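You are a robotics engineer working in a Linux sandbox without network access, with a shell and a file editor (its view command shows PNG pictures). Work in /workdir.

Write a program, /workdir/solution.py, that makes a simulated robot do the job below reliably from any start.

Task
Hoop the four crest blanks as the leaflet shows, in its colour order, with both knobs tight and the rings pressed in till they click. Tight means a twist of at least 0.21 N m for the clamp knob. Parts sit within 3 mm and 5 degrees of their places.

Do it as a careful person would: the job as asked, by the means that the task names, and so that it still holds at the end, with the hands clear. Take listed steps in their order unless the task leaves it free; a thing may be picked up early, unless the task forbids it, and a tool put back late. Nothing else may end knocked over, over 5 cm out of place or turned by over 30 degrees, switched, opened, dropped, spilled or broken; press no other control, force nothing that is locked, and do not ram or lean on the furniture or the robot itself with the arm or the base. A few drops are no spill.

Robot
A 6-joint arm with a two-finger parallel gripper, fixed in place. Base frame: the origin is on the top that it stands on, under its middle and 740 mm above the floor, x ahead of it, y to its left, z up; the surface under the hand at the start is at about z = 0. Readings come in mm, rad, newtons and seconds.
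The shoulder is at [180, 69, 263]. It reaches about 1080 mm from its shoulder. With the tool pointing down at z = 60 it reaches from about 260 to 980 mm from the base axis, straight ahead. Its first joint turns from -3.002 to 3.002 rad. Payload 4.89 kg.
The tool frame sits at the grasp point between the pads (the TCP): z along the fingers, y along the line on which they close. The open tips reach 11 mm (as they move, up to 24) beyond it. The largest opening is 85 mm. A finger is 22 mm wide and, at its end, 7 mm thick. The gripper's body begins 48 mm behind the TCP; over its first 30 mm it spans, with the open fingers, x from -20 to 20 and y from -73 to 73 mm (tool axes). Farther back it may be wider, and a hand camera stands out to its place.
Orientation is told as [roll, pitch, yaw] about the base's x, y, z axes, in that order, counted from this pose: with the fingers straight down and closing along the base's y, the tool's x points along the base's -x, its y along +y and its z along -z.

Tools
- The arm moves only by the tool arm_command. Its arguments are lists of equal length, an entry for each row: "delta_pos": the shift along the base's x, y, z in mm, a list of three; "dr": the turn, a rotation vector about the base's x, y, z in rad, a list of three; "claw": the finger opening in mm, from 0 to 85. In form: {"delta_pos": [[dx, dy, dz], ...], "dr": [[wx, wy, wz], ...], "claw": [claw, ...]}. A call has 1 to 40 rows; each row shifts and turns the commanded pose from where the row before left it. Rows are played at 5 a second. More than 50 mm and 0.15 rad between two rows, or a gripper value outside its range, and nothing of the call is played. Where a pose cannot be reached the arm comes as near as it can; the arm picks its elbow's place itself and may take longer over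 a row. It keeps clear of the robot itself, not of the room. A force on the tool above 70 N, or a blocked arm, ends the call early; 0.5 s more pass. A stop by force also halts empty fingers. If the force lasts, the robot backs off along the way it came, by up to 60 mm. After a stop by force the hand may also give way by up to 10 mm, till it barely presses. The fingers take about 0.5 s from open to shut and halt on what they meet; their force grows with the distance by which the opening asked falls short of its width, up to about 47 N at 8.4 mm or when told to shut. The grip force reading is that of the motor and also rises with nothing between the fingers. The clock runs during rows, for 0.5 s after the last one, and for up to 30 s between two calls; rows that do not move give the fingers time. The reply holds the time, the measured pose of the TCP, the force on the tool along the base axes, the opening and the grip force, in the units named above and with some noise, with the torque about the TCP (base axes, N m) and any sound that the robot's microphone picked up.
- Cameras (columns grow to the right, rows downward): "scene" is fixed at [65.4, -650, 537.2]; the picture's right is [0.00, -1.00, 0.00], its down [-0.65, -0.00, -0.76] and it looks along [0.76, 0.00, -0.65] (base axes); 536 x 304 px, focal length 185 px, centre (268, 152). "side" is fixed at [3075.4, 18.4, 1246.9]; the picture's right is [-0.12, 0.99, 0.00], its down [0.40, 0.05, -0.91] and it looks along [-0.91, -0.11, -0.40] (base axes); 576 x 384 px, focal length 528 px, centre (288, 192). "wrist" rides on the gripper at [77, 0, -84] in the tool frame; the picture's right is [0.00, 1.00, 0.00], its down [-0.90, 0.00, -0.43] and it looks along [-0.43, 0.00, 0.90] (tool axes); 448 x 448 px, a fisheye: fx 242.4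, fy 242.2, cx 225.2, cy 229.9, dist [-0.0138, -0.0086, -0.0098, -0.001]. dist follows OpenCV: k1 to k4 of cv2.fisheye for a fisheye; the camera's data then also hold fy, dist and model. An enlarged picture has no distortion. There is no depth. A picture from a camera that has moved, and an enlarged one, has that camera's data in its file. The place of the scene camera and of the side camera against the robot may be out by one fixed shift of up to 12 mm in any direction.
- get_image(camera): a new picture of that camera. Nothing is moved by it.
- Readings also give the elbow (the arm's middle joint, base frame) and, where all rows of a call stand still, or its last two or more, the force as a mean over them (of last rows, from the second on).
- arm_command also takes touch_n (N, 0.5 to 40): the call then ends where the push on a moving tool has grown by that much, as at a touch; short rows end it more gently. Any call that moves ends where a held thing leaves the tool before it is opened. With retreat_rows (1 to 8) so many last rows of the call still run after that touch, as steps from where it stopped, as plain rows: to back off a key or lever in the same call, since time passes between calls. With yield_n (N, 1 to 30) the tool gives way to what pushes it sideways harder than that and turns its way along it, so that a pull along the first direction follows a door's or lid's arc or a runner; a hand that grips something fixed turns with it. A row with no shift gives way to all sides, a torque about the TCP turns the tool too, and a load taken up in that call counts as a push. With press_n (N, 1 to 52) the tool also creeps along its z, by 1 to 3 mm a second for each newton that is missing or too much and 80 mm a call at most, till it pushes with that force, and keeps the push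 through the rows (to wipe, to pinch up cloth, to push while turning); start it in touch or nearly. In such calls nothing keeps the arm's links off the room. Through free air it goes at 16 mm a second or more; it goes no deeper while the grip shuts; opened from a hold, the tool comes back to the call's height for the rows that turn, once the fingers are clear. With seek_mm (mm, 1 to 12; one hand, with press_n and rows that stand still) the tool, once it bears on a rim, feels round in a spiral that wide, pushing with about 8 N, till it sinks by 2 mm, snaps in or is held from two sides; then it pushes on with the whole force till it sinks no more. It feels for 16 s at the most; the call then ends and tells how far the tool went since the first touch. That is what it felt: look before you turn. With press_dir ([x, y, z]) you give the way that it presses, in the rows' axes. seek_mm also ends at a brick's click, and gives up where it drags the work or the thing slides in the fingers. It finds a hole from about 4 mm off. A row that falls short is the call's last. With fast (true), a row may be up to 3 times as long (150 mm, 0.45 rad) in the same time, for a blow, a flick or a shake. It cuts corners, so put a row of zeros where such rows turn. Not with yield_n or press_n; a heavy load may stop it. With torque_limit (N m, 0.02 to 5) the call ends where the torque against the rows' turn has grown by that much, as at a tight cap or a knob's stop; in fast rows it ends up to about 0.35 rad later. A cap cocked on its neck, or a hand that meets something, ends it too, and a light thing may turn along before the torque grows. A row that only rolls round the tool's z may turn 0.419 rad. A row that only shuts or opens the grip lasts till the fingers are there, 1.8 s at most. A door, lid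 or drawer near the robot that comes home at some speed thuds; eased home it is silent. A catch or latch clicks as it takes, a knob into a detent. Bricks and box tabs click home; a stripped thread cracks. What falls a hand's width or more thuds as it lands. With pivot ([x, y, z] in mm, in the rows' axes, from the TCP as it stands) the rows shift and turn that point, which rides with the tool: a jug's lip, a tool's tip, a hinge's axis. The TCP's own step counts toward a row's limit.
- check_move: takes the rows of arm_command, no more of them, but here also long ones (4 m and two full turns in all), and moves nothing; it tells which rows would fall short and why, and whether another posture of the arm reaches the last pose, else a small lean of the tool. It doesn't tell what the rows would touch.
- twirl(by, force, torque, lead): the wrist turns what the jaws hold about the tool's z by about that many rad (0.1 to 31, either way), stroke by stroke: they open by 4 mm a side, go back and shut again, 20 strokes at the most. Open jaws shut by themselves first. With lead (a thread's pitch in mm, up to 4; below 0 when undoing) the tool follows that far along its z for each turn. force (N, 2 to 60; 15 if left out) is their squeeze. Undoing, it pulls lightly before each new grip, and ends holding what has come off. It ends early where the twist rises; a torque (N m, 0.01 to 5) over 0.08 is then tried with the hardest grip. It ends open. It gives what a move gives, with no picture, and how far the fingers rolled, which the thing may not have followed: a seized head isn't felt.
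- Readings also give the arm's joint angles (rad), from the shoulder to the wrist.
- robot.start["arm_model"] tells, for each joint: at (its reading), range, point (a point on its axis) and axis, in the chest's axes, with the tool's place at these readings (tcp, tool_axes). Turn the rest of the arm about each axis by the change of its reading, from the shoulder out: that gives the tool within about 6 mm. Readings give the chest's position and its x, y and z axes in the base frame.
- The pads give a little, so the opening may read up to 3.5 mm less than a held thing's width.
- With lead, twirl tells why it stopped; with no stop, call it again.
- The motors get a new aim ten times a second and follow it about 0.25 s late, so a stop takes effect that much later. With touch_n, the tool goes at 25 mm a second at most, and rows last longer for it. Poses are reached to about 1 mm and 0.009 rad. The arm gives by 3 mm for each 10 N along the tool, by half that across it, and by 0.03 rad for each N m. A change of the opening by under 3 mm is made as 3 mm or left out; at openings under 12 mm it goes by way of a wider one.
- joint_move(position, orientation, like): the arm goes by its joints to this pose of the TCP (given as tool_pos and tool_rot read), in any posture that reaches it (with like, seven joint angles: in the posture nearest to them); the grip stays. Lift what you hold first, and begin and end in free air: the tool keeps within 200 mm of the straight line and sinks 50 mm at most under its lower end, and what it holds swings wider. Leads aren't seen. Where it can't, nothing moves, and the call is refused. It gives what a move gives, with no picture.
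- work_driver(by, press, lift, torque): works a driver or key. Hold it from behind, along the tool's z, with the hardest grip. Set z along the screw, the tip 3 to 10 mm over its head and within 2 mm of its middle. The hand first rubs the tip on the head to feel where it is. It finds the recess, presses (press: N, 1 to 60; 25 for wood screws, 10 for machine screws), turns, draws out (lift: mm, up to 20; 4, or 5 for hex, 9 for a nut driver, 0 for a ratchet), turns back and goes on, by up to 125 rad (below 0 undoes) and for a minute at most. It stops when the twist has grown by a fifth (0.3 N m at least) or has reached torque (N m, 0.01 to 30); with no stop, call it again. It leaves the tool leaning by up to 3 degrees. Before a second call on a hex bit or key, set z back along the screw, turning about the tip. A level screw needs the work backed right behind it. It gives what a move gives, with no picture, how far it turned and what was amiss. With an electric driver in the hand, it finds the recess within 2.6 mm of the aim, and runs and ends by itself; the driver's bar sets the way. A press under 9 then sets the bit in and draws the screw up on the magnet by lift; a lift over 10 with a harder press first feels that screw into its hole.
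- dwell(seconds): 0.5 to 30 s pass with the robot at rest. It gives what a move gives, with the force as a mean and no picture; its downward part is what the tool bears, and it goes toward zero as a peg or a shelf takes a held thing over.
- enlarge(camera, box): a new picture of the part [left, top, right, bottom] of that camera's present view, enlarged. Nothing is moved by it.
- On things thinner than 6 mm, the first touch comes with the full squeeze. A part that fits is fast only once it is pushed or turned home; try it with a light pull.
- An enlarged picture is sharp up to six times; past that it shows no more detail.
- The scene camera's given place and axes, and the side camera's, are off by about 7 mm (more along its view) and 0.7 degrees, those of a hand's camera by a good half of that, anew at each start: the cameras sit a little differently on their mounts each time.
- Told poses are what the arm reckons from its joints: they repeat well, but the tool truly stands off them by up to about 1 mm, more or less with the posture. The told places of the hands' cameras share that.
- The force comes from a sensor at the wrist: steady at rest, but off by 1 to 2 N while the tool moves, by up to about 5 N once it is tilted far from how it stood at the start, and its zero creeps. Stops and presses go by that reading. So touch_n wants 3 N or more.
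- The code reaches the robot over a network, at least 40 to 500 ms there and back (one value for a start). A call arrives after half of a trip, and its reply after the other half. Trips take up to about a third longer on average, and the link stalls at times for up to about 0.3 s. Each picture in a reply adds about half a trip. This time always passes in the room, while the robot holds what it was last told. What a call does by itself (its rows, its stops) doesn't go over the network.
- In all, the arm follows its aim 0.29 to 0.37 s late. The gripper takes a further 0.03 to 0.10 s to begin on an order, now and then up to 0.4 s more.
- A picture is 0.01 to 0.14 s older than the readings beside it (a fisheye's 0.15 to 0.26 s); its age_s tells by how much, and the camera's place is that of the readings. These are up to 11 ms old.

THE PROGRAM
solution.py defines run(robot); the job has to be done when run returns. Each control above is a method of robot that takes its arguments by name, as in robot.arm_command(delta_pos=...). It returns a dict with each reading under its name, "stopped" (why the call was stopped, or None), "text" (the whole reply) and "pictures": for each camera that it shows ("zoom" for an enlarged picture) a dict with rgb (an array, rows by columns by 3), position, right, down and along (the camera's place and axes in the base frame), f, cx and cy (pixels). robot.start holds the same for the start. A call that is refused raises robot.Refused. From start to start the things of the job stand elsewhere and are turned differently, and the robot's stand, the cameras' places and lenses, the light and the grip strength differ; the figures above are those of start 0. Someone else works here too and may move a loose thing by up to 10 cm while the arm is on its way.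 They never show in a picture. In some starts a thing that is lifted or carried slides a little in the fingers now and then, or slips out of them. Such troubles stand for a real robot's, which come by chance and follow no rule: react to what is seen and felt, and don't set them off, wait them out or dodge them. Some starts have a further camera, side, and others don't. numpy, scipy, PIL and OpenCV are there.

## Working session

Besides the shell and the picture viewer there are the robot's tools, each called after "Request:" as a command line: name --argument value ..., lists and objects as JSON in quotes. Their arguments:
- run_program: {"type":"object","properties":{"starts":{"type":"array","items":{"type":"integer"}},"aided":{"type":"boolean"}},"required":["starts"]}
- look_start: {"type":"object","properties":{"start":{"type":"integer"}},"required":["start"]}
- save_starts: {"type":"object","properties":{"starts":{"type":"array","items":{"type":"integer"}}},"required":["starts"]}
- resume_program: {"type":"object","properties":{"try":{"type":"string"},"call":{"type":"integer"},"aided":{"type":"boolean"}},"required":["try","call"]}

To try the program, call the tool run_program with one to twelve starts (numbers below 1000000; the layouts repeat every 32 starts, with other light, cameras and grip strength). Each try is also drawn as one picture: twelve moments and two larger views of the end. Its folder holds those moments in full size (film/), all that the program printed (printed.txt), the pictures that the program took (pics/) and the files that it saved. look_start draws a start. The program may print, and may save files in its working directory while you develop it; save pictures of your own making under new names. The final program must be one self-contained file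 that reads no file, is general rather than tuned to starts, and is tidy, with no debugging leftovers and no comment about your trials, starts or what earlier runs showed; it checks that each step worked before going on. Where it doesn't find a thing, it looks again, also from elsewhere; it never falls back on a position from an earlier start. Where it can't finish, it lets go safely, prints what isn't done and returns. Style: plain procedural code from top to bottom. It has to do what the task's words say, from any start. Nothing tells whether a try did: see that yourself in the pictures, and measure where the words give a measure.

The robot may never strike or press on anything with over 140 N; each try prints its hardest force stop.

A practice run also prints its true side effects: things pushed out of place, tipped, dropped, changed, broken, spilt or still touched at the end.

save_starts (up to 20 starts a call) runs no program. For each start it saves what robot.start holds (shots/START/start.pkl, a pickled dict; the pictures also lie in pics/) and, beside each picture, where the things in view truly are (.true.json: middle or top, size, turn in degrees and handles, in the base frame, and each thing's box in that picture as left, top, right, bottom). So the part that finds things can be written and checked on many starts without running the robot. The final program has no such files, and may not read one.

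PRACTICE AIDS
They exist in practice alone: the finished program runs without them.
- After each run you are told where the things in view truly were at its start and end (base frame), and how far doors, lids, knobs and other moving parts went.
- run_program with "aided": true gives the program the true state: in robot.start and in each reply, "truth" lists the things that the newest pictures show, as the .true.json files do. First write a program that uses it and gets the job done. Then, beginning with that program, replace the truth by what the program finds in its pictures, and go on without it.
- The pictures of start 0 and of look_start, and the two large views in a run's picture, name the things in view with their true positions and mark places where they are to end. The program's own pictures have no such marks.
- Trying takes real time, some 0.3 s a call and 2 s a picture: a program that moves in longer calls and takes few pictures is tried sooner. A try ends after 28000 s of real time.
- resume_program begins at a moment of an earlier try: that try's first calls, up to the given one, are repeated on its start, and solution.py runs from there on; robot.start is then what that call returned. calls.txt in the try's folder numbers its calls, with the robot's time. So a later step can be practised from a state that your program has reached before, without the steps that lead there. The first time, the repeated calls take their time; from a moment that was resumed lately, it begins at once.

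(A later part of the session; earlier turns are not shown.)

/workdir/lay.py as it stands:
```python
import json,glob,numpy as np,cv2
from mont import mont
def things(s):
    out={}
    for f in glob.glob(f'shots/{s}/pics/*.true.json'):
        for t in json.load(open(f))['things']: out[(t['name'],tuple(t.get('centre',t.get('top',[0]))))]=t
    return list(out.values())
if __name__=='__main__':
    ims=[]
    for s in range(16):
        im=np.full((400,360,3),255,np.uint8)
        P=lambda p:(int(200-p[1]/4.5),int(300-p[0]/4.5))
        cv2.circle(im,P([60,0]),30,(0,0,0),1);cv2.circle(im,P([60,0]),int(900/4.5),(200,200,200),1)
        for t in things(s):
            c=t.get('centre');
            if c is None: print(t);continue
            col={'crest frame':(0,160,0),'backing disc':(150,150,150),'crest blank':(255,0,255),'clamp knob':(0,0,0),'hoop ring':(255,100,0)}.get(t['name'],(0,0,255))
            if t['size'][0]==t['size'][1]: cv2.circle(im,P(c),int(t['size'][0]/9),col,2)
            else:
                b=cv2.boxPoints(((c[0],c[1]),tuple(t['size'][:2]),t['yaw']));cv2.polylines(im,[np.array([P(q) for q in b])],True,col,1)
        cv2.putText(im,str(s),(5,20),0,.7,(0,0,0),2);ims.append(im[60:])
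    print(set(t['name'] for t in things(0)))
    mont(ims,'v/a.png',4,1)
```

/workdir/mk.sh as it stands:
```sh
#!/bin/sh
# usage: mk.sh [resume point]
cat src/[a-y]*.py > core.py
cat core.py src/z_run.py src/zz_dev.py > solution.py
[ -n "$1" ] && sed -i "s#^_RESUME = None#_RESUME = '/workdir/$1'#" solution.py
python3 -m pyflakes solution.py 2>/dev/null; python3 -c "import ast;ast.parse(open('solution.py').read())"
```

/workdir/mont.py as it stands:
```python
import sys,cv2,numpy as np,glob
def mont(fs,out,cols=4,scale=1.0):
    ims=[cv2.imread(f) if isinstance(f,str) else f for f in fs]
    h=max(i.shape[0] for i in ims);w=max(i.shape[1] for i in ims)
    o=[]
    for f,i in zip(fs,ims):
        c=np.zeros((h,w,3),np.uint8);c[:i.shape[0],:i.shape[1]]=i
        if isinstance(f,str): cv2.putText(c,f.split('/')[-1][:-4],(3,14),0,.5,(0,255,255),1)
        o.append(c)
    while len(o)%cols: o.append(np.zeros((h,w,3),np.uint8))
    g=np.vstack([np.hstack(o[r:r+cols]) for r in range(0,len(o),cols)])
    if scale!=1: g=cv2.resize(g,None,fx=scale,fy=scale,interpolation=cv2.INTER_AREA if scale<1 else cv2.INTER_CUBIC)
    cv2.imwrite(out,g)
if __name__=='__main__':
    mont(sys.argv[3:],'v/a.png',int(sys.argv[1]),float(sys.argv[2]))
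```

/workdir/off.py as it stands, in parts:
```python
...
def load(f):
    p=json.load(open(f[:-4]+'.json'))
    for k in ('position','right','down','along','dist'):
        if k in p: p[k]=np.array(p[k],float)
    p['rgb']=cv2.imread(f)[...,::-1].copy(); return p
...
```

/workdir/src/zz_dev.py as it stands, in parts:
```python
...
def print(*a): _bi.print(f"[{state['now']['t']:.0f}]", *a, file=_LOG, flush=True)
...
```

View /workdir/runs/016_start11/film.png

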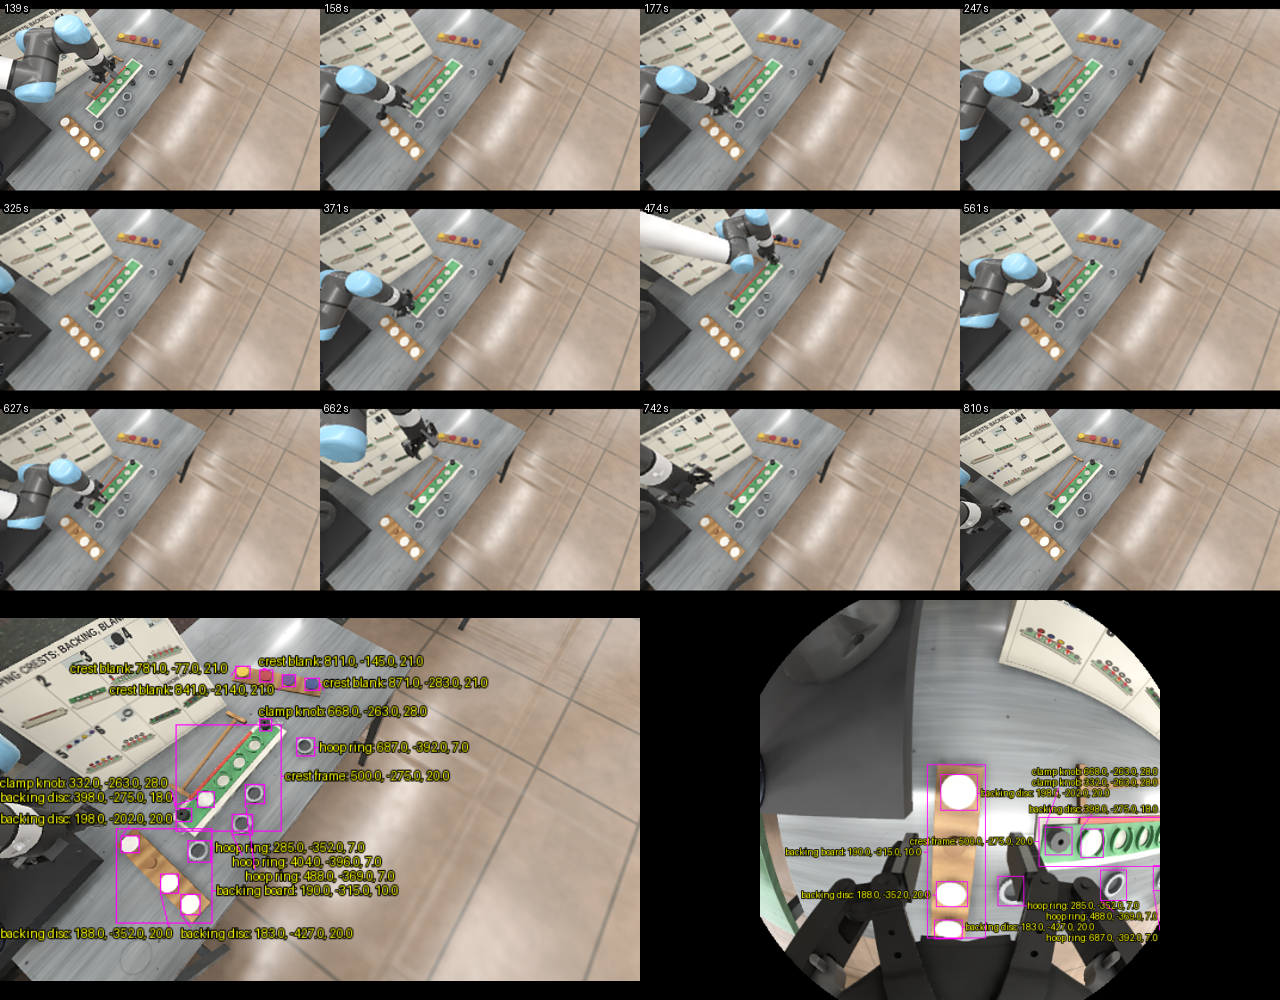

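```bash
cd /workdir; grep -n "twirl" runs/016_start11/calls.log | cut -c1-260; awk '$1>=151 && $1<=200' runs/016_start11/calls.log | cut -c1-290; cat src/f_parts.py | sed -n 50,98p
```

```text
20:93 247.0 twirl {'by': 25, 'force': 20, 'torque': 0.3, 'lead': 1.25}   > [331.6, -262.1, 51.8] [-0.002, 0.007, 2.527] F [-0.22, 0.02, -0.7] Tz -0.02 w 47.7 0.1 fingers rolled: 18.326 strokes: 7
21:94 306.7 twirl {'by': 25, 'force': 20, 'torque': 0.3, 'lead': 1.25}   > [332.0, -262.2, 48.9] [-0.002, 0.003, -1.895] F [0.2, 0.33, -0.25] Tz 0.01 w 48.0 0.1 fingers rolled: 11.572 strokes: 6 stopped: the twist at the wrist rose to the torque asked for
42:115 367.7 twirl {'by': 25, 'force': 20, 'torque': 0.3, 'lead': 1.25}   > [332.1, -262.7, 49.4] [0.0, 0.0, -1.148] F [0.33, -0.14, -0.13] Tz 0.02 w 47.4 0.1 fingers rolled: 0.0 strokes: 2 stopped: the twist at the wrist rose to the torque asked for
65:138 473.9 twirl {'by': 25, 'force': 20, 'torque': 0.3, 'lead': 1.25}   > [667.4, -262.6, 51.6] [0.002, -0.001, 3.055] F [-0.33, 0.04, -0.18] Tz 0.0 w 46.1 0.0 fingers rolled: 18.326 strokes: 7
66:139 532.2 twirl {'by': 25, 'force': 20, 'torque': 0.3, 'lead': 1.25}   > [667.8, -262.5, 49.1] [-0.005, 0.009, -1.171] F [0.32, 0.34, -0.43] Tz 0.0 w 46.1 0.1 fingers rolled: 11.135 strokes: 6 stopped: the twist at the wrist rose to the torque asked for
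151 enlarge {'camera': 'wrist', 'box': [158, 175, 293, 310]} 
152 550.2 arm_c  [-408.3, -2.4, 0.0] 54.0 > [193.3, -277.0, 75.3] [-0.002, 0.002, -1.578] F [-0.66, 0.28, -0.08] Tz -0.01 w 54.1 0.3 
153 enlarge {'camera': 'wrist', 'box': [149, 169, 302, 322]} 
154 551.9 arm_c  [-0.4, 0.4, -17.0] 54.0 > [192.8, -276.8, 58.2] [0.0, 0.002, -1.58] F [0.25, 0.05, 0.07] Tz 0.01 w 54.1 0.1 
155 554.3 arm_c {'touch_n': 4} [0.0, 0.0, -20.0] 54.0 > [192.7, -277.0, 38.4] [0.0, 0.002, -1.58] F [-0.1, 0.3, 0.0] Tz -0.01 w 54.1 0.0 
156 555.9 arm_c  [0.0, 0.0, 0.0] 40.0 > [192.7, -276.9, 38.5] [0.0, 0.002, -1.58] F [-0.38, 0.01, 0.45] Tz 0.0 w 44.2 18.9 
157 557.2 arm_c  [0.0, 0.0, 28.5] 40.0 > [192.9, -276.7, 66.8] [0.0, 0.002, -1.58] F [-0.07, 0.62, -0.44] Tz 0.0 w 44.2 18.5 
158 560.8 arm_c  [205.2, 2.3, 0.0] 40.0 > [398.0, -274.0, 66.7] [0.0, 0.005, -0.002] F [0.28, -0.21, -0.59] Tz 0.0 w 44.2 18.5 
159 enlarge {'camera': 'wrist', 'box': [146, 199, 306, 359]} 
160 564.7 arm_c  [-205.1, -2.4, 0.0] 40.0 > [193.1, -277.1, 66.6] [0.0, 0.004, -1.583] F [0.27, 0.06, -0.49] Tz 0.01 w 44.2 18.5 
161 568.8 arm_c {'touch_n': 4} [0.0, 0.0, -30.0] 40.0 > [193.2, -277.2, 38.3] [0.0, 0.004, -1.583] F [0.7, 0.6, 0.2] Tz 0.01 w 44.2 17.6 stopped in row 16: the force on the tool changed by as much as was asked; the commanded pose now lies on the r
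162 570.4 arm_c  [0.0, 0.0, 0.0] 54.0 > [193.2, -277.2, 38.3] [0.0, 0.004, -1.583] F [0.57, 0.46, 0.07] Tz 0.01 w 54.7 0.0 
163 571.8 arm_c  [0.0, 0.0, 36.7] 54.0 > [192.7, -276.4, 75.9] [0.0, 0.004, -1.583] F [-0.09, 0.57, -0.39] Tz 0.0 w 54.7 0.0 
164 573.6 arm_c  [0.0, 0.0, 125.0] 85.0 > [193.0, -276.1, 200.8] [0.0, 0.002, -1.583] F [0.36, 0.63, -0.05] Tz -0.03 w 85.1 0.0 
165 577.6 arm_c  [476.0, 62.3, 60.0] 85.0 > [669.0, -215.1, 260.3] [-0.003, -0.002, -1.566] F [0.4, 0.17, -0.34] Tz 0.0 w 85.1 0.1 
166 get_image {'camera': 'wrist'} 
167 581.8 arm_c  [-340.0, 0.1, 0.0] 85.0 > [342.2, -229.5, 257.1] [0.01, 0.007, -1.562] F [-4.7, 0.64, -0.22] Tz -0.02 w 85.1 0.1 the upper arm leant on something, up to 101 N hardest press of base, trunk or arm so far: 97 N stops so far: 1 stopped in row 11: the arm was blocked (upper arm
168 584.6 arm_c  [327.0, -45.4, 2.9] 85.0 > [669.5, -274.5, 260.4] [-0.002, 0.0, -1.571] F [1.25, 0.47, -0.37] Tz 0.01 w 85.1 0.1 hardest press of base, trunk or arm so far: 97 N stops so far: 1
169 get_image {'camera': 'wrist'} 
170 587.8 arm_c  [-340.0, 0.1, 0.0] 85.0 > [329.2, -274.5, 260.0] [0.0, 0.0, -1.571] F [-0.59, -0.1, -0.79] Tz 0.01 w 85.1 0.0 hardest press of base, trunk or arm so far: 97 N stops so far: 1
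171 get_image {'camera': 'wrist'} 
172 593.8 arm_c  [-120.0, -10.0, 0.0] 85.0 > [210.6, -285.3, 260.3] [0.005, -0.004, 1.554] F [0.7, -0.2, -0.64] Tz 0.0 w 85.1 0.1 hardest press of base, trunk or arm so far: 97 N stops so far: 1
173 get_image {'camera': 'wrist'} 
174 596.9 arm_c  [288.6, 0.5, -0.3] 85.0 > [499.2, -284.2, 259.6] [-0.002, 0.005, 1.569] F [0.78, 0.23, -0.65] Tz -0.01 w 85.1 0.0 hardest press of base, trunk or arm so far: 97 N stops so far: 1
175 get_image {'camera': 'wrist'} 
176 599.7 arm_c  [290.0, -0.1, 0.0] 85.0 > [789.6, -284.6, 260.2] [-0.002, 0.005, 1.569] F [0.72, 0.18, 0.23] Tz 0.01 w 85.1 0.0 hardest press of base, trunk or arm so far: 97 N stops so far: 1
177 get_image {'camera': 'wrist'} 
178 612.1 arm_c  [-596.2, 7.7, -185.0] 54.0 > [193.2, -276.8, 76.4] [0.004, 0.004, -1.124] F [0.01, 0.08, -0.07] Tz -0.01 w 54.4 0.1 hardest press of base, trunk or arm so far: 97 N stops so far: 1
179 enlarge {'camera': 'wrist', 'box': [149, 169, 301, 321]} 
180 613.8 arm_c  [-0.1, -0.4, -18.4] 54.0 > [193.3, -276.7, 57.9] [-0.006, 0.002, -1.124] F [0.69, -0.39, -0.34] Tz 0.02 w 54.4 0.1 hardest press of base, trunk or arm so far: 97 N stops so far: 1
181 616.2 arm_c {'touch_n': 4} [0.0, 0.0, -20.0] 54.0 > [193.3, -276.9, 37.7] [-0.006, 0.002, -1.124] F [-0.1, -0.6, 0.3] Tz 0.01 w 54.4 0.0 hardest press of base, trunk or arm so far: 97 N stops so far: 1
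182 617.8 arm_c  [0.0, 0.0, 0.0] 40.0 > [193.3, -276.8, 37.9] [-0.006, 0.002, -1.124] F [0.26, -0.57, 0.18] Tz 0.0 w 43.5 18.0 hardest press of base, trunk or arm so far: 97 N stops so far: 1
183 619.2 arm_c  [0.0, 0.0, 28.5] 40.0 > [193.3, -276.4, 66.1] [-0.006, 0.002, -1.124] F [-0.01, 0.76, -0.57] Tz 0.0 w 43.5 18.4 hardest press of base, trunk or arm so far: 97 N stops so far: 1
184 622.2 arm_c  [204.3, 2.9, 0.0] 40.0 > [397.1, -274.0, 65.9] [-0.005, 0.0, -0.007] F [0.59, 0.17, -0.69] Tz 0.01 w 43.5 18.5 hardest press of base, trunk or arm so far: 97 N stops so far: 1
185 enlarge {'camera': 'wrist', 'box': [146, 201, 306, 361]} 
186 623.9 arm_c  [-0.3, 0.3, -16.6] 40.0 > [397.2, -274.0, 49.5] [-0.005, 0.0, -0.007] F [0.43, 0.3, 0.1] Tz 0.0 w 43.5 17.4 hardest press of base, trunk or arm so far: 97 N stops so far: 1
187 627.2 arm_c {'touch_n': 3} [0.0, 0.0, -15.0] 40.0 > [397.2, -274.3, 39.0] [-0.005, 0.0, -0.007] F [0.4, 0.0, -0.1] Tz 0.02 w 43.5 17.6 hardest press of base, trunk or arm so far: 97 N stops so far: 1 stopped in row 13: the force on the tool changed by as much as was asked; the commande
188 628.8 arm_c  [0.0, 0.0, 0.0] 48.5 > [397.3, -274.6, 39.2] [-0.007, 0.002, -0.007] F [0.38, -1.06, 0.43] Tz 0.01 w 48.3 0.0 hardest press of base, trunk or arm so far: 97 N stops so far: 1
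189 630.2 arm_c  [0.0, 0.0, 27.9] 48.5 > [397.2, -274.1, 66.8] [-0.005, 0.002, -0.007] F [-0.03, 0.1, -0.68] Tz -0.02 w 48.3 0.1 hardest press of base, trunk or arm so far: 97 N stops so far: 1
190 631.6 arm_c  [0.5, -0.4, -10.9] 4.0 > [397.4, -274.3, 55.6] [0.002, 0.005, 0.007] F [-0.06, 0.13, -0.11] Tz 0.01 w 3.8 0.0 hardest press of base, trunk or arm so far: 97 N stops so far: 1
191 635.3 arm_c {'touch_n': 4} [0.0, 0.0, -17.0] 4.0 > [397.6, -274.9, 42.8] [0.0, 0.005, 0.007] F [1.0, 0.2, -0.3] Tz 0.02 w 0.0 0.1 hardest press of base, trunk or arm so far: 97 N stops so far: 1 stopped in row 16: the force on the tool changed by as much as was asked; the commanded pos
192 637.0 arm_c  [0.0, 0.0, 32.2] 54.0 > [397.4, -274.3, 74.9] [0.002, 0.005, 0.007] F [0.01, 0.39, -0.78] Tz -0.01 w 54.4 0.1 hardest press of base, trunk or arm so far: 97 N stops so far: 1
193 640.8 arm_c  [-180.1, 16.0, 0.0] 54.0 > [217.6, -258.5, 74.8] [-0.002, 0.246, -1.56] F [0.67, -0.28, -0.87] Tz 0.04 w 54.4 0.0 hardest press of base, trunk or arm so far: 97 N stops so far: 1
194 642.0 arm_c  [-20.8, 55.8, 0.0] 54.0 > [204.3, -220.6, 74.9] [0.0, 0.246, -1.56] F [0.8, -0.4, -1.8] Tz 0.03 w 54.4 0.0 out of reach, approached as far as the arm can: row 2 (row 2: the arm would meet the robot's body; short by 20 hardest press of base, trunk or arm so far: 97 N stops 
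195 643.0 arm_c  [-7.6, 17.5, 0.1] 54.0 > [204.4, -220.8, 74.9] [-0.002, 0.246, -1.56] F [0.7, -0.3, -1.4] Tz 0.03 w 54.4 0.0 out of reach, approached as far as the arm can: row 1 (row 1: the arm would meet the robot's body; short by 19 hardest press of base, trunk or arm so far: 97 N stop
196 644.0 arm_c  [-7.7, 17.7, 0.1] 54.0 > [204.4, -220.8, 74.9] [-0.002, 0.246, -1.56] F [0.6, 0.1, -1.7] Tz 0.03 w 54.4 0.0 out of reach, approached as far as the arm can: row 1 (row 1: the arm would meet the robot's body; short by 19 hardest press of base, trunk or arm so far: 97 N stops
197 645.8 arm_c  [0.0, 0.0, 125.1] 85.0 > [203.7, -220.6, 199.9] [-0.002, 0.246, -1.56] F [0.74, 0.37, -0.46] Tz 0.02 w 85.1 0.0 hardest press of base, trunk or arm so far: 97 N stops so far: 1
198 650.0 arm_c  [534.8, -24.1, 30.0] 85.0 > [739.0, -244.4, 229.8] [0.0, 0.002, -1.571] F [0.85, 0.47, -0.6] Tz 0.01 w 85.1 0.1 hardest press of base, trunk or arm so far: 97 N stops so far: 1
199 get_image {'camera': 'wrist'} 
200 653.2 arm_c  [-340.0, 0.1, 0.0] 85.0 > [399.4, -244.6, 229.3] [0.002, 0.002, -1.569] F [0.02, 0.2, -0.48] Tz 0.0 w 85.1 0.0 hardest press of base, trunk or arm so far: 97 N stops so far: 1
    """Where parts of this kind seem to lie in the views, the likeliest first."""
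    part, found = PARTS[kind], []
    for rest in part["rests"]:
        points, scores, paint = chart(views, rest + part["height"], part["rims"])
        for cell in map(tuple, np.argwhere((scores == ndimage.maximum_filter(scores, 17)) & (scores > 0.33))):
            near = tuple(slice(max(0, i - 24), i + 25) for i in cell)
            colour = looks_like(kind, np.linalg.norm(points[near] - points[cell], axis=-1), paint[near])
            if colour is not None and leaflet_room(points[cell]) > 10 and gap(points[cell], state["pivot"]) > 170:
                found.append({"kind": kind, "top": points[cell], "colour": colour,
                              "score": scores[cell] + 0.05 * (rest == part["rests"][0])})
    found.sort(key=lambda sighting: -sighting["score"])
    return [sighting for index, sighting in enumerate(found)
            if all(gap(sighting["top"], other["top"]) > 25 for other in found[:index])]


def look_over_table():
    """Wide pictures of the whole work place, each time from other stations."""
    plate = state["plate"]
    shift = np.array([(0, 0, 0), (70, 30, -30), (-70, -30, 30), (0, 60, 0)][state["looks"] % 4])
    state["looks"] += 1
    near_end = np.sign(inward(plate, state["pivot"])[0])
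    views = []
    state["claw"] = 85.0
    rise(200)
    for x, y, facing in ((-170, 0, -1), (170, 0, -1), (290, -10, 1), (0, -10, 1), (-290, -10, 1)):
        move(within_reach(outward(plate, [x * near_end, y, 260] + shift)), turn(yaw_of(plate[0]) + facing * np.pi / 2))
        views.append(wide_view())
    return views


def take_stock(views):
    """Notes the loose parts, the frame, and whatever else stands in a finger's way."""
    state["loose"] = [sighting for kind in PARTS for sighting in sightings(views, kind)]
    points, _, paint = chart(views, 12, (10,), 2.0)
    state["clutter"] = points[np.abs(hue_of(paint)) > 0.25][:, :2]
    state["frame"] = None
    for middle, along, length, width, _ in bars(greenness(paint) > 0.12, points, 2000):
        if 345 < length < 405 and 45 < width < 90:
            state["frame"] = turn(np.arctan2(along[1], along[0])), middle
    for kind in PARTS:  #DEV
        print("stock", kind, *[f"{s['top'].round()}{s['score']:.2f}" for s in state["loose"] if s["kind"] == kind])  #DEV
    print("stock frame", state["frame"] and state["frame"][1])  #DEV


def table_colour(views):
    """The light's colour cast, from the grey table before the plate."""
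    points = outward(state["plate"], grid(np.arange(-300, 300, 5), np.arange(-220, -50, 5), 0))
    rgb = np.concatenate([colours(view, points)[in_sight(view, points)] for view in views]) + 1
    return np.clip(np.median(rgb / rgb.mean(-1, keepdims=True), 0), 0.85, 1.15)
```

```bash
cd /workdir; cat > show.py <<'E'
import pickle,sys,numpy as np,cv2
d=pickle.load(open(f'runs/{sys.argv[1]}/dump.pkl','rb'))
want=[int(a) for a in sys.argv[2:]]
ims=[]
for v in d['views']:
    if v['call'] in want:
        im=cv2.resize(v['rgb'][...,::-1],(448,448)).copy(); cv2.putText(im,str(v['call']),(5,20),0,.7,(0,0,255),2); ims.append(im)
n=min(4,len(ims))
while len(ims)%n: ims.append(ims[0]*0)
cv2.imwrite('v/a.png',np.vstack([np.hstack(ims[i:i+n]) for i in range(0,len(ims),n)]))
E
grep -n enlarge runs/016_start11/calls.log | awk -F'[: ]' '$2>150{printf "%s ", $2}'; python3 show.py 016_start11 153 159 179 185;  python3 mont.py 1 1 start0/pics/000_side.png >/dev/null; cp v/a.png v/b.png; python3 show.py 016_start11 $(grep enlarge runs/016_start11/calls.log | awk '$1>150{printf "%s ", $1}')
```

```text
151 153 159 179 185 
```

View /workdir/v/a.png

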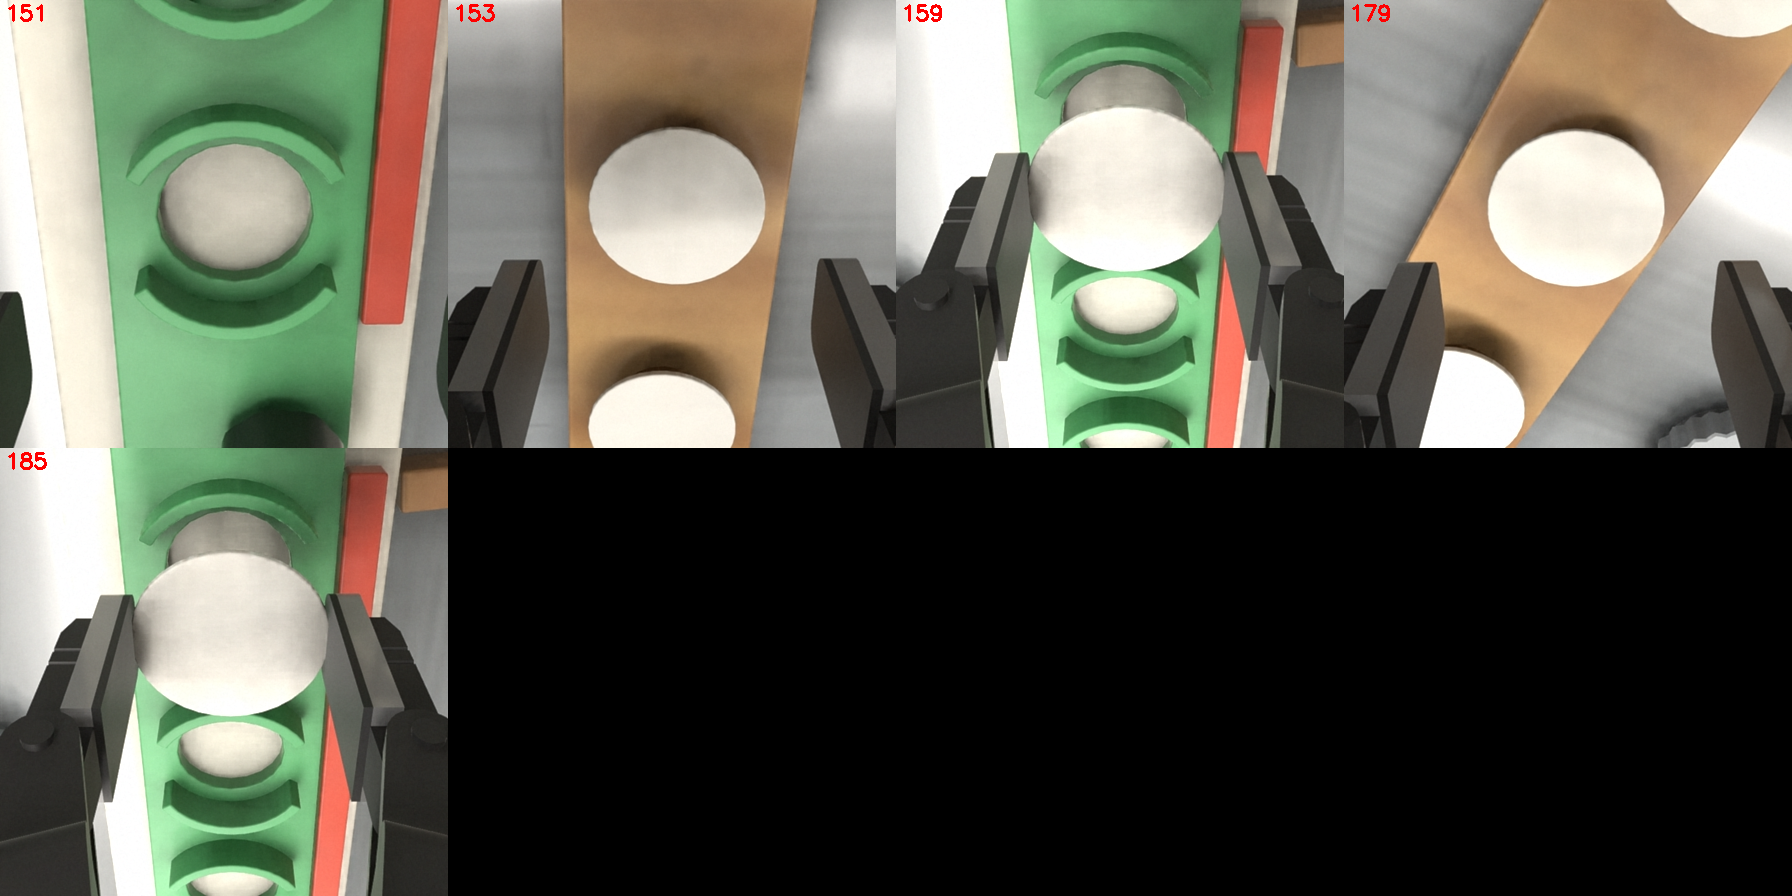

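View /workdir/start0/pics/000_side.png

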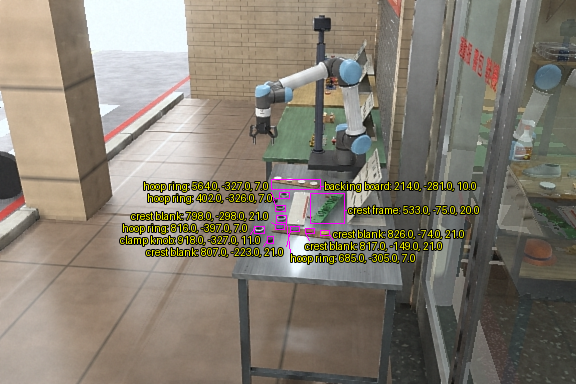

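```bash
cd /workdir; ls shots/11 shots/11/pics; for s in 0 1 2 3 4 5 6 7 8 9 10 11 12 13 14 15; do ls shots/$s/pics | grep -c side; done | tr '\n' ' '; python3 - <<'E'
import pickle,numpy as np
np.set_printoptions(suppress=True,precision=2,linewidth=200)
for s in range(16):
    d=pickle.load(open(f'shots/{s}/start.pkl','rb'))
    P=d['pictures']
    print(s,d['tool_pos'],d['elbow'],d['chest position'],'scene',np.round(P['scene']['position']),np.round(P['scene']['along'],2),'side',np.round(P['side']['position']) if 'side' in P else None)
print(d['arm_model'])
E
```

```text
shots/11:
pics
start.pkl

shots/11/pics:
000_scene.json
000_scene.png
000_scene.true.json
000_side.json
000_side.png
000_side.true.json
000_wrist.json
000_wrist.png
000_wrist.true.json
3 3 3 3 3 3 3 3 3 3 3 3 3 3 3 3 0 [461.5, -426.9, 335.6] [112.1, -74.9, 678.0] [0.1, -0.0, 262.9] scene [  65. -650.  537.] [ 0.76  0.   -0.65] side [3075.   18. 1247.]
1 [125.0, -581.8, 282.2] [53.8, -108.1, 674.1] [-0.1, 0.0, 263.0] scene [ 227. -646.  532.] [ 0.36  0.2  -0.91] side [   67. -2018.   816.]
2 [617.6, 209.3, 352.5] [155.1, 20.0, 677.2] [-0.1, -0.0, 263.0] scene [ -149. -1698.   804.] [ 0.35  0.87 -0.34] side [-182. -836. 1128.]
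3 [319.0, -484.7, 315.7] [82.1, -58.1, 684.1] [0.0, -0.2, 262.8] scene [ 399. -489.  693.] [-0.05  0.55 -0.84] side [2999. -272.  927.]
4 [335.9, -323.9, 314.2] [40.9, 64.9, 683.1] [-0.1, 0.0, 263.1] scene [  893. -2409.   895.] [-0.29  0.88 -0.38] side [  390. -1880.   738.]
5 [-178.2, 498.1, 344.1] [42.1, 53.9, 683.8] [-0.1, -0.1, 263.1] scene [ 986. 1571.  686.] [-0.62 -0.67 -0.42] side [ 974. 3381. 1042.]
6 [-48.2, 625.0, 282.9] [59.0, 151.9, 659.9] [0.2, 0.0, 263.2] scene [218. 652. 690.] [-0.08  0.11 -0.99] side [-1492. -1123.   935.]
7 [518.0, 49.5, 277.4] [49.0, 9.1, 688.1] [-0.1, -0.1, 263.1] scene [-922. -243.  650.] [ 0.93 -0.04 -0.36] side [-2311. -1408.  1000.]
8 [394.4, -316.4, 333.2] [49.0, 34.1, 686.9] [0.1, 0.0, 263.1] scene [  63. -642.  537.] [ 0.63  0.4  -0.67] side [3406. -318.  884.]
9 [274.0, 504.8, 292.4] [96.1, 59.0, 682.0] [0.1, 0.1, 263.1] scene [396. 638. 534.] [-0.17 -0.59 -0.79] side [3004.  -62.  968.]
10 [463.0, -33.2, 246.3] [10.0, 30.0, 683.9] [0.2, 0.1, 262.9] scene [ 222. -489.  693.] [ 0.1   0.53 -0.84] side [2929. -380. 1007.]
11 [472.5, -308.9, 294.8] [87.0, -23.9, 686.9] [0.1, -0.1, 263.1] scene [ 405. -646.  691.] [ 0.25  0.18 -0.95] side [2486. -442. 1467.]
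12 [363.9, -256.9, 249.8] [31.9, 62.0, 683.0] [0.1, 0.0, 262.9] scene [ 229. -650.  532.] [ 0.43 -0.02 -0.9 ] side [   21. -2030.  1075.]
13 [460.8, -138.9, 266.7] [26.0, 35.3, 685.0] [-0.1, 0.0, 263.1] scene [232. 491. 536.] [ 0.59 -0.43 -0.69] side [  -61. -2186.   802.]
14 [515.7, -195.2, 279.3] [81.0, -7.9, 687.0] [-0.2, -0.0, 262.9] scene [402. 635. 537.] [ 0.08 -0.74 -0.67] side [2397. 1739.  679.]
15 [576.3, -33.7, 341.6] [83.0, 0.0, 687.0] [0.2, -0.1, 263.2] scene [ 398. -634.  539.] [-0.12  0.81 -0.57] side [-1859.  -867.  1125.]
{'at': [-0.32707, 0.05149, 0.0, 1.78739, 1.8387, 1.57062, -0.32707], 'range': [[-2.96706, 2.96706], [-1.65806, 1.95477], [0.0, 0.0], [0.03491, 2.86234], [-1.15192, 4.76475], [-2.96706, 2.96706], [-3.05433, 3.05433]], 'point': [[60.0, 0.0, 0.0], [104.3, 130.7, 0.0], [104.3, 130.7, 0.0], [82.9, -0.4, 424.5], [440.9, -121.9, 320.6], [481.7, -1.6, 320.6], [576.4, -33.7, 220.6]], 'axis': [[0.0, 0.0, 1.0], [0.3213, 0.947, 0.0], [0.0, 0.0, 0.0], [0.3213, 0.947, 0.0], [-0.3213, -0.947, 0.0], [-0.947, 0.3213, 0.0002], [-0.0002, 0.0002, -1.0]], 'slides': [False, False, False, False, False, False, False], 'tcp': [576.3, -33.7, 78.6], 'tool_axes': [[-1.0, 0.0001, 0.0002], [0.0001, 1.0, 0.0002], [-0.0002, 0.0002, -1.0]]}
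```

```bash
cd /workdir; python3 mont.py 4 0.85 $(for s in 0 1 2 3 4 5 6 7 8 9 10 11 12 13 14 15; do echo shots/$s/pics/000_side.png; done)
```

```text
(no output)
```

View /workdir/v/a.png

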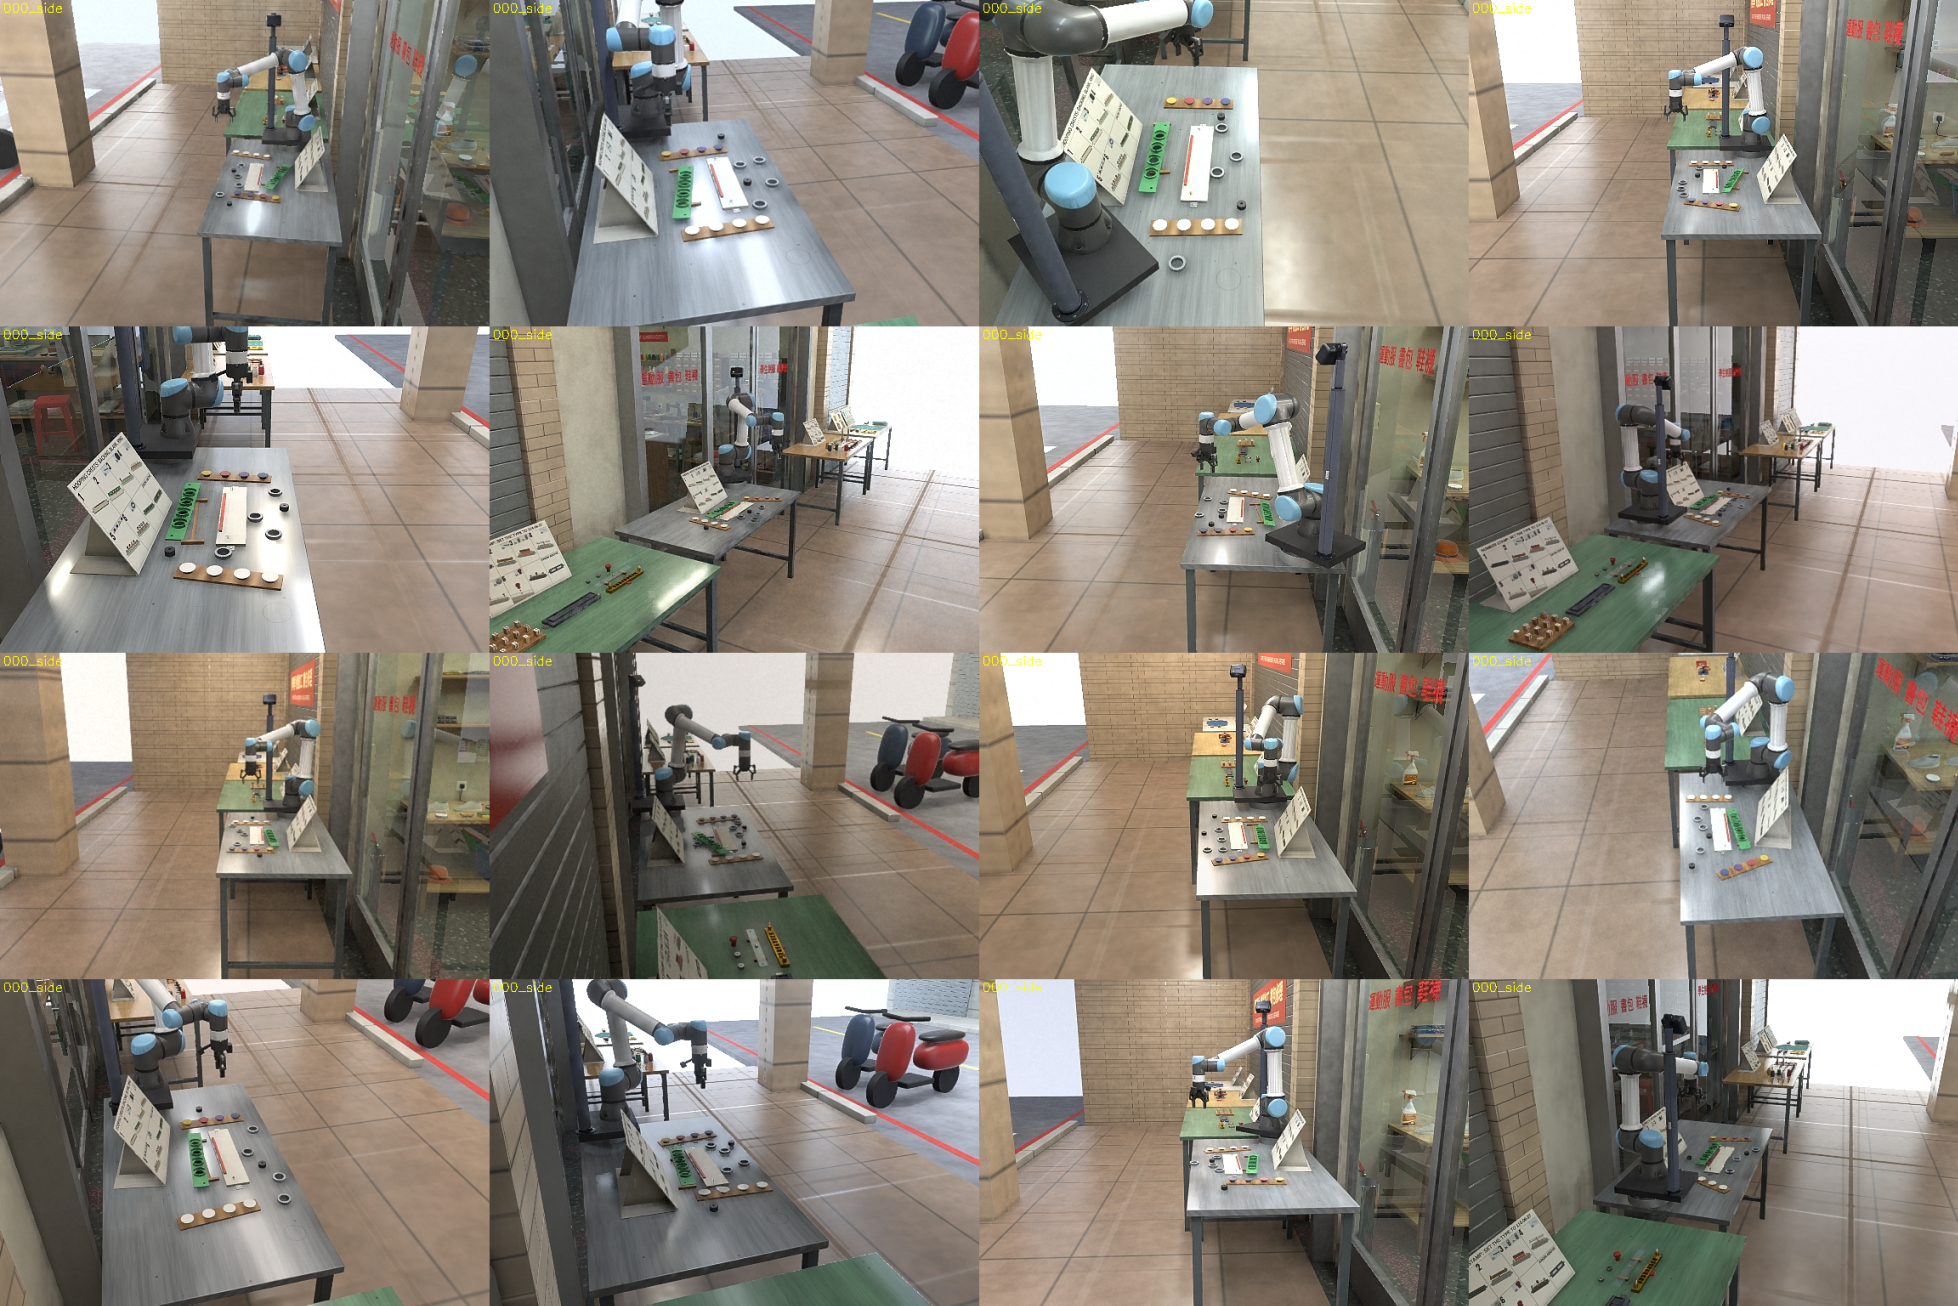

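```bash
cd /workdir
cat src/e_survey.py src/g_leaflet.py; cat src/z_dev1.py; python3 - <<'E'
import lay,numpy as np
for s in range(16):
    T=lay.things(s)
    out=[]
    for t in T:
        c=np.array(t['centre']); r=np.hypot(c[0]-60,c[1])
        if (r<310 or r>890) and any(k in t['name'] for k in ('disc','crest blank','knob','ring')): out.append((t['name'].split()[1][:4],int(r),int(np.degrees(np.arctan2(c[1],c[0]-60)))))
    print(s,out)
E
```

```text
# ---------------------------------------------------------------- finding the plate

def plate_in(view):
    """The plate's pose from its red fence and the pale face beside it, or None."""
    steps = np.arange(-640, 641, 2.0)
    points = grid(steps + view["eye"][0], steps + view["eye"][1], FENCE_TOP - 2)
    seen = in_sight(view, points)
    for middle, along, length, width, _ in bars((redness(colours(view, points)) > 0.3) & seen, points, 150):
        if not (240 < length < 280 and width < 24):
            continue
        poses, paleness = [], []
        for sign in (1, -1):
            rotation = turn(np.arctan2(sign * along[1], sign * along[0]))
            poses.append((rotation, at_height(middle - rotation[:, 1] * 35, 0)))
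            face = outward(poses[-1], grid(np.arange(-175, 176, 5), np.arange(-32, 19, 5), PLATE_TOP))
            shown = colours(view, face).min(-1)[in_sight(view, face)]
            paleness.append(np.percentile(shown, 20) if len(shown) > 300 else np.nan)
        if max(paleness) > 140 and abs(paleness[0] - paleness[1]) > 25:
            return poses[int(np.argmax(paleness))]
    return None


def find_plate():
    """Looks down from where the hand stands, turning it, and then from round the base."""
    here = within_reach(at_height(hand()[1], 400))
    move(at_height(hand()[1], 400))
    facing = heading(here)
    stations = [(here, facing + swing) for swing in (0, 2.1, -2.1)]
    for swing in (0.5, -0.5, 1.0, -1.0, 1.6, -1.6):
        if abs(facing + swing) < 2.7:
            stations.append((state["pivot"] + turn(facing + swing) @ [560, state["aside"], 400], facing + swing))
    for position, yaw in stations:
        move(position, turn(yaw))
        plate = plate_in(wide_view())
        if plate is not None:
            return plate
    raise Trouble("the plate with the red fence was not found")



def calibrate():
    """Views the fence's ends from several sides, and fits the plate's pose and the error of the camera's mount."""
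    plate = state["plate"]
    near, far = sorted(outward(plate, [[-130, 35, FENCE_TOP], [130, 35, FENCE_TOP]]), key=lambda end: gap(end, state["pivot"]))
    views = []
    for ends, swing in (([near, far], 2.3), ([near, far], -0.8), ([far], -2.3), ([far], 0.8), ([near], 2.3), ([near], -0.8)):
        middle = np.mean(ends, 0)
        rotation = turn(heading(middle) + swing)
        move(at_height(middle + 45 * rotation[:, 0], 170) if len(ends) == 2 else at_height(middle, 75), rotation)
        views += [close_view(end, 50) for end in ends]
    scale = np.array([4, 4, 4, 0.01, 0.01, 0.01, 1, 1, 0.01])

    def trial(values):
        values = values * scale
        return [corrected(view, values[:6]) for view in views], shifted(plate, np.r_[values[6:8], 0, 0, 0, values[8]])

    def residuals(values):
        seen, pose = trial(values)
        return np.concatenate([misses(view, pose, edge) for view, edge in zip(seen, edges)] + [0.2 * values[:6]])

    values = np.zeros(9)
    for reach in (16, 8, 4, 2, 1, 1):
        seen, pose = trial(values)
        edges = [find_edges(view, pose, fence_outline, reach, redness) for view in seen]
        result = least_squares(residuals, values, loss="cauchy", f_scale=reach / 3)
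        values = result.x
    share = (np.abs(result.fun[:-6]) < 0.4).sum() / (1 + sum(edge[3] for edge in edges))
    print("calibrate", share, values * scale * [1, 1, 1, 1e3, 1e3, 1e3, 1, 1, 1e3], np.median(np.abs(result.fun)))  #DEV
    state["mount"], state["plate"] = (values * scale)[:6], trial(values)[1]
    return share > 0.6


# ---------------------------------------------------------------- reading the leaflet

def drawings_in(view, middle, size):
    """The leaflet's drawings of the whole frame about this point, as poses on its face with their lengths."""
    points = outward((state["plate"][0], at_height(middle, 0)),
                     grid(np.arange(-size, size, 0.5), np.arange(-size, size, 0.5), DRAWING_HEIGHT))
    green = np.uint8((greenness(colours(view, points) / state["white"]) > 0.1) & in_sight(view, points))
    green = cv2.morphologyEx(green, cv2.MORPH_CLOSE, np.ones((3, 25), np.uint8))
    found = []
    for centre, along, length, width, _ in bars(green, points, 600):
        if 62 < length < 100 and width < 20 and abs(along @ state["plate"][0][:, 0]) > 0.94:
            along = along * np.sign(along @ state["plate"][0][:, 0])
            found.append(((turn(np.arctan2(along[1], along[0])), centre), length))
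    return sorted(found, key=lambda drawing: -inward(state["plate"], drawing[0][1])[0])


def order_in(view, pose, length):
    """The hues of a drawing's four blanks, in the order of the sockets, or None if it is not the view from above."""
    face = pose[0] @ Rotation.from_rotvec([np.pi / 2 - LEAFLET_LEAN, 0, 0]).as_matrix(), pose[1]
    scale = length / 372
    patch = grid(np.linspace(-8, 8, 7), np.linspace(-8, 8, 7), 0)
    hues = np.array([hue_of(np.median(colours(view, outward(face, (patch + socket) * scale)), (0, 1)) / state["white"])
                     for socket in SOCKETS])
    red = [redness(colours(view, outward(face, grid(np.linspace(-110, 110, 40), side * np.arange(28, 50), 0) * scale))
                   / state["white"]).max(0) for side in (1, -1)]
    above, below = (np.percentile(side, 15) for side in red)
    apart = min(abs(np.angle(a / b)) for a, b in itertools.combinations(hues, 2))
    print("drawing", inward(state["plate"], pose[1]), round(length), np.angle(hues), np.abs(hues), round(above, 2), round(below, 2), round(apart, 2))  #DEV
    if np.abs(hues).min() < 0.15 or apart < 0.35 or abs(above - below) < 0.25:
        return None
    return hues if above > below else hues[::-1]


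def read_leaflet():
    """Finds the view from above on the leaflet behind the fence, and takes the colour order and the leaflet's place."""
    plate = state["plate"]
    for x, y, z in ((100, 20, 260), (-60, 20, 260), (220, 20, 260), (100, 70, 330), (100, -20, 200), (-200, 20, 260)):
        move(within_reach(outward(plate, [x, y, z])), turn(yaw_of(plate[0]) + np.pi / 2))
        middle = outward(plate, [x + 30, y + 190, DRAWING_HEIGHT])
        for pose, _ in drawings_in(close_view(middle, 130), middle, 230):
            view = close_view(pose[1], 55)
            for pose, length in drawings_in(view, pose[1], 55):
                state["order"] = order_in(view, pose, length)
                if state["order"] is not None:
                    state["leaflet"] = pose[0], outward(pose, [-153, -DRAWING_HEIGHT * np.tan(LEAFLET_LEAN), -DRAWING_HEIGHT])
                    return
    raise Trouble("the colour order could not be read from the leaflet")


def run(robot):
    state.update(robot=robot, now=robot.start, claw=85.0, mount=np.zeros(6))
    state["aim"] = hand()
    state.update(pivot=np.array([60.,0,0]),aside=134.04,span=817.,shoulder=263.1)
    move(np.array([500.,100,100]),turn(0.3))
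    for name,d,w,n,o in (('x',[.25,0,0],[0,0,0],10,{}),('y',[0,.25,0],[0,0,0],8,{}),('pitch',[0,0,0],[0,.002,0],8,{}),('yaw',[0,0,0],[0,0,.002],8,{}),('x touch',[.25,0,0],[0,0,0],8,dict(touch_n=4)),('x yield',[.25,0,0],[0,0,0],8,dict(yield_n=5)),('z',[0,0,-2.3],[0,0,0],8,{})):
        for i in range(n):
            r=play([d],[w],**o)
            print(name,state['aim'][1],r['tool_pos'],np.array(r['tool_rot'])*1000,r['joint angles'])
0 [('disc', 293, -56), ('disc', 248, -43), ('knob', 918, -20)]
1 [('disc', 912, -68), ('disc', 892, -73), ('blan', 297, -77)]
2 [('disc', 281, -23), ('disc', 212, -16), ('ring', 257, -52)]
3 [('disc', 292, -52), ('disc', 237, -41)]
4 [('disc', 988, -67), ('disc', 951, -71), ('disc', 918, -75), ('blan', 284, -58), ('disc', 890, -80)]
5 [('disc', 923, 74), ('knob', 948, 67)]
6 [('disc', 904, 70)]
7 [('disc', 303, -59), ('disc', 261, -47)]
8 [('blan', 903, -28), ('disc', 277, -46), ('knob', 305, -80), ('knob', 935, -16)]
9 [('disc', 911, 29), ('blan', 278, 54)]
10 [('blan', 896, -22), ('disc', 274, -27), ('disc', 250, -11)]
11 [('disc', 307, -64), ('disc', 244, -55)]
12 [('disc', 914, -72), ('disc', 902, -77), ('disc', 895, -81), ('blan', 305, -62), ('disc', 896, -86), ('knob', 264, -35), ('ring', 959, -65)]
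13 [('disc', 897, -58), ('blan', 279, -41), ('knob', 896, -73)]
14 [('disc', 244, -1), ('knob', 981, 24)]
15 [('blan', 920, -19), ('disc', 275, -48), ('disc', 254, -32), ('ring', 262, -9)]
```

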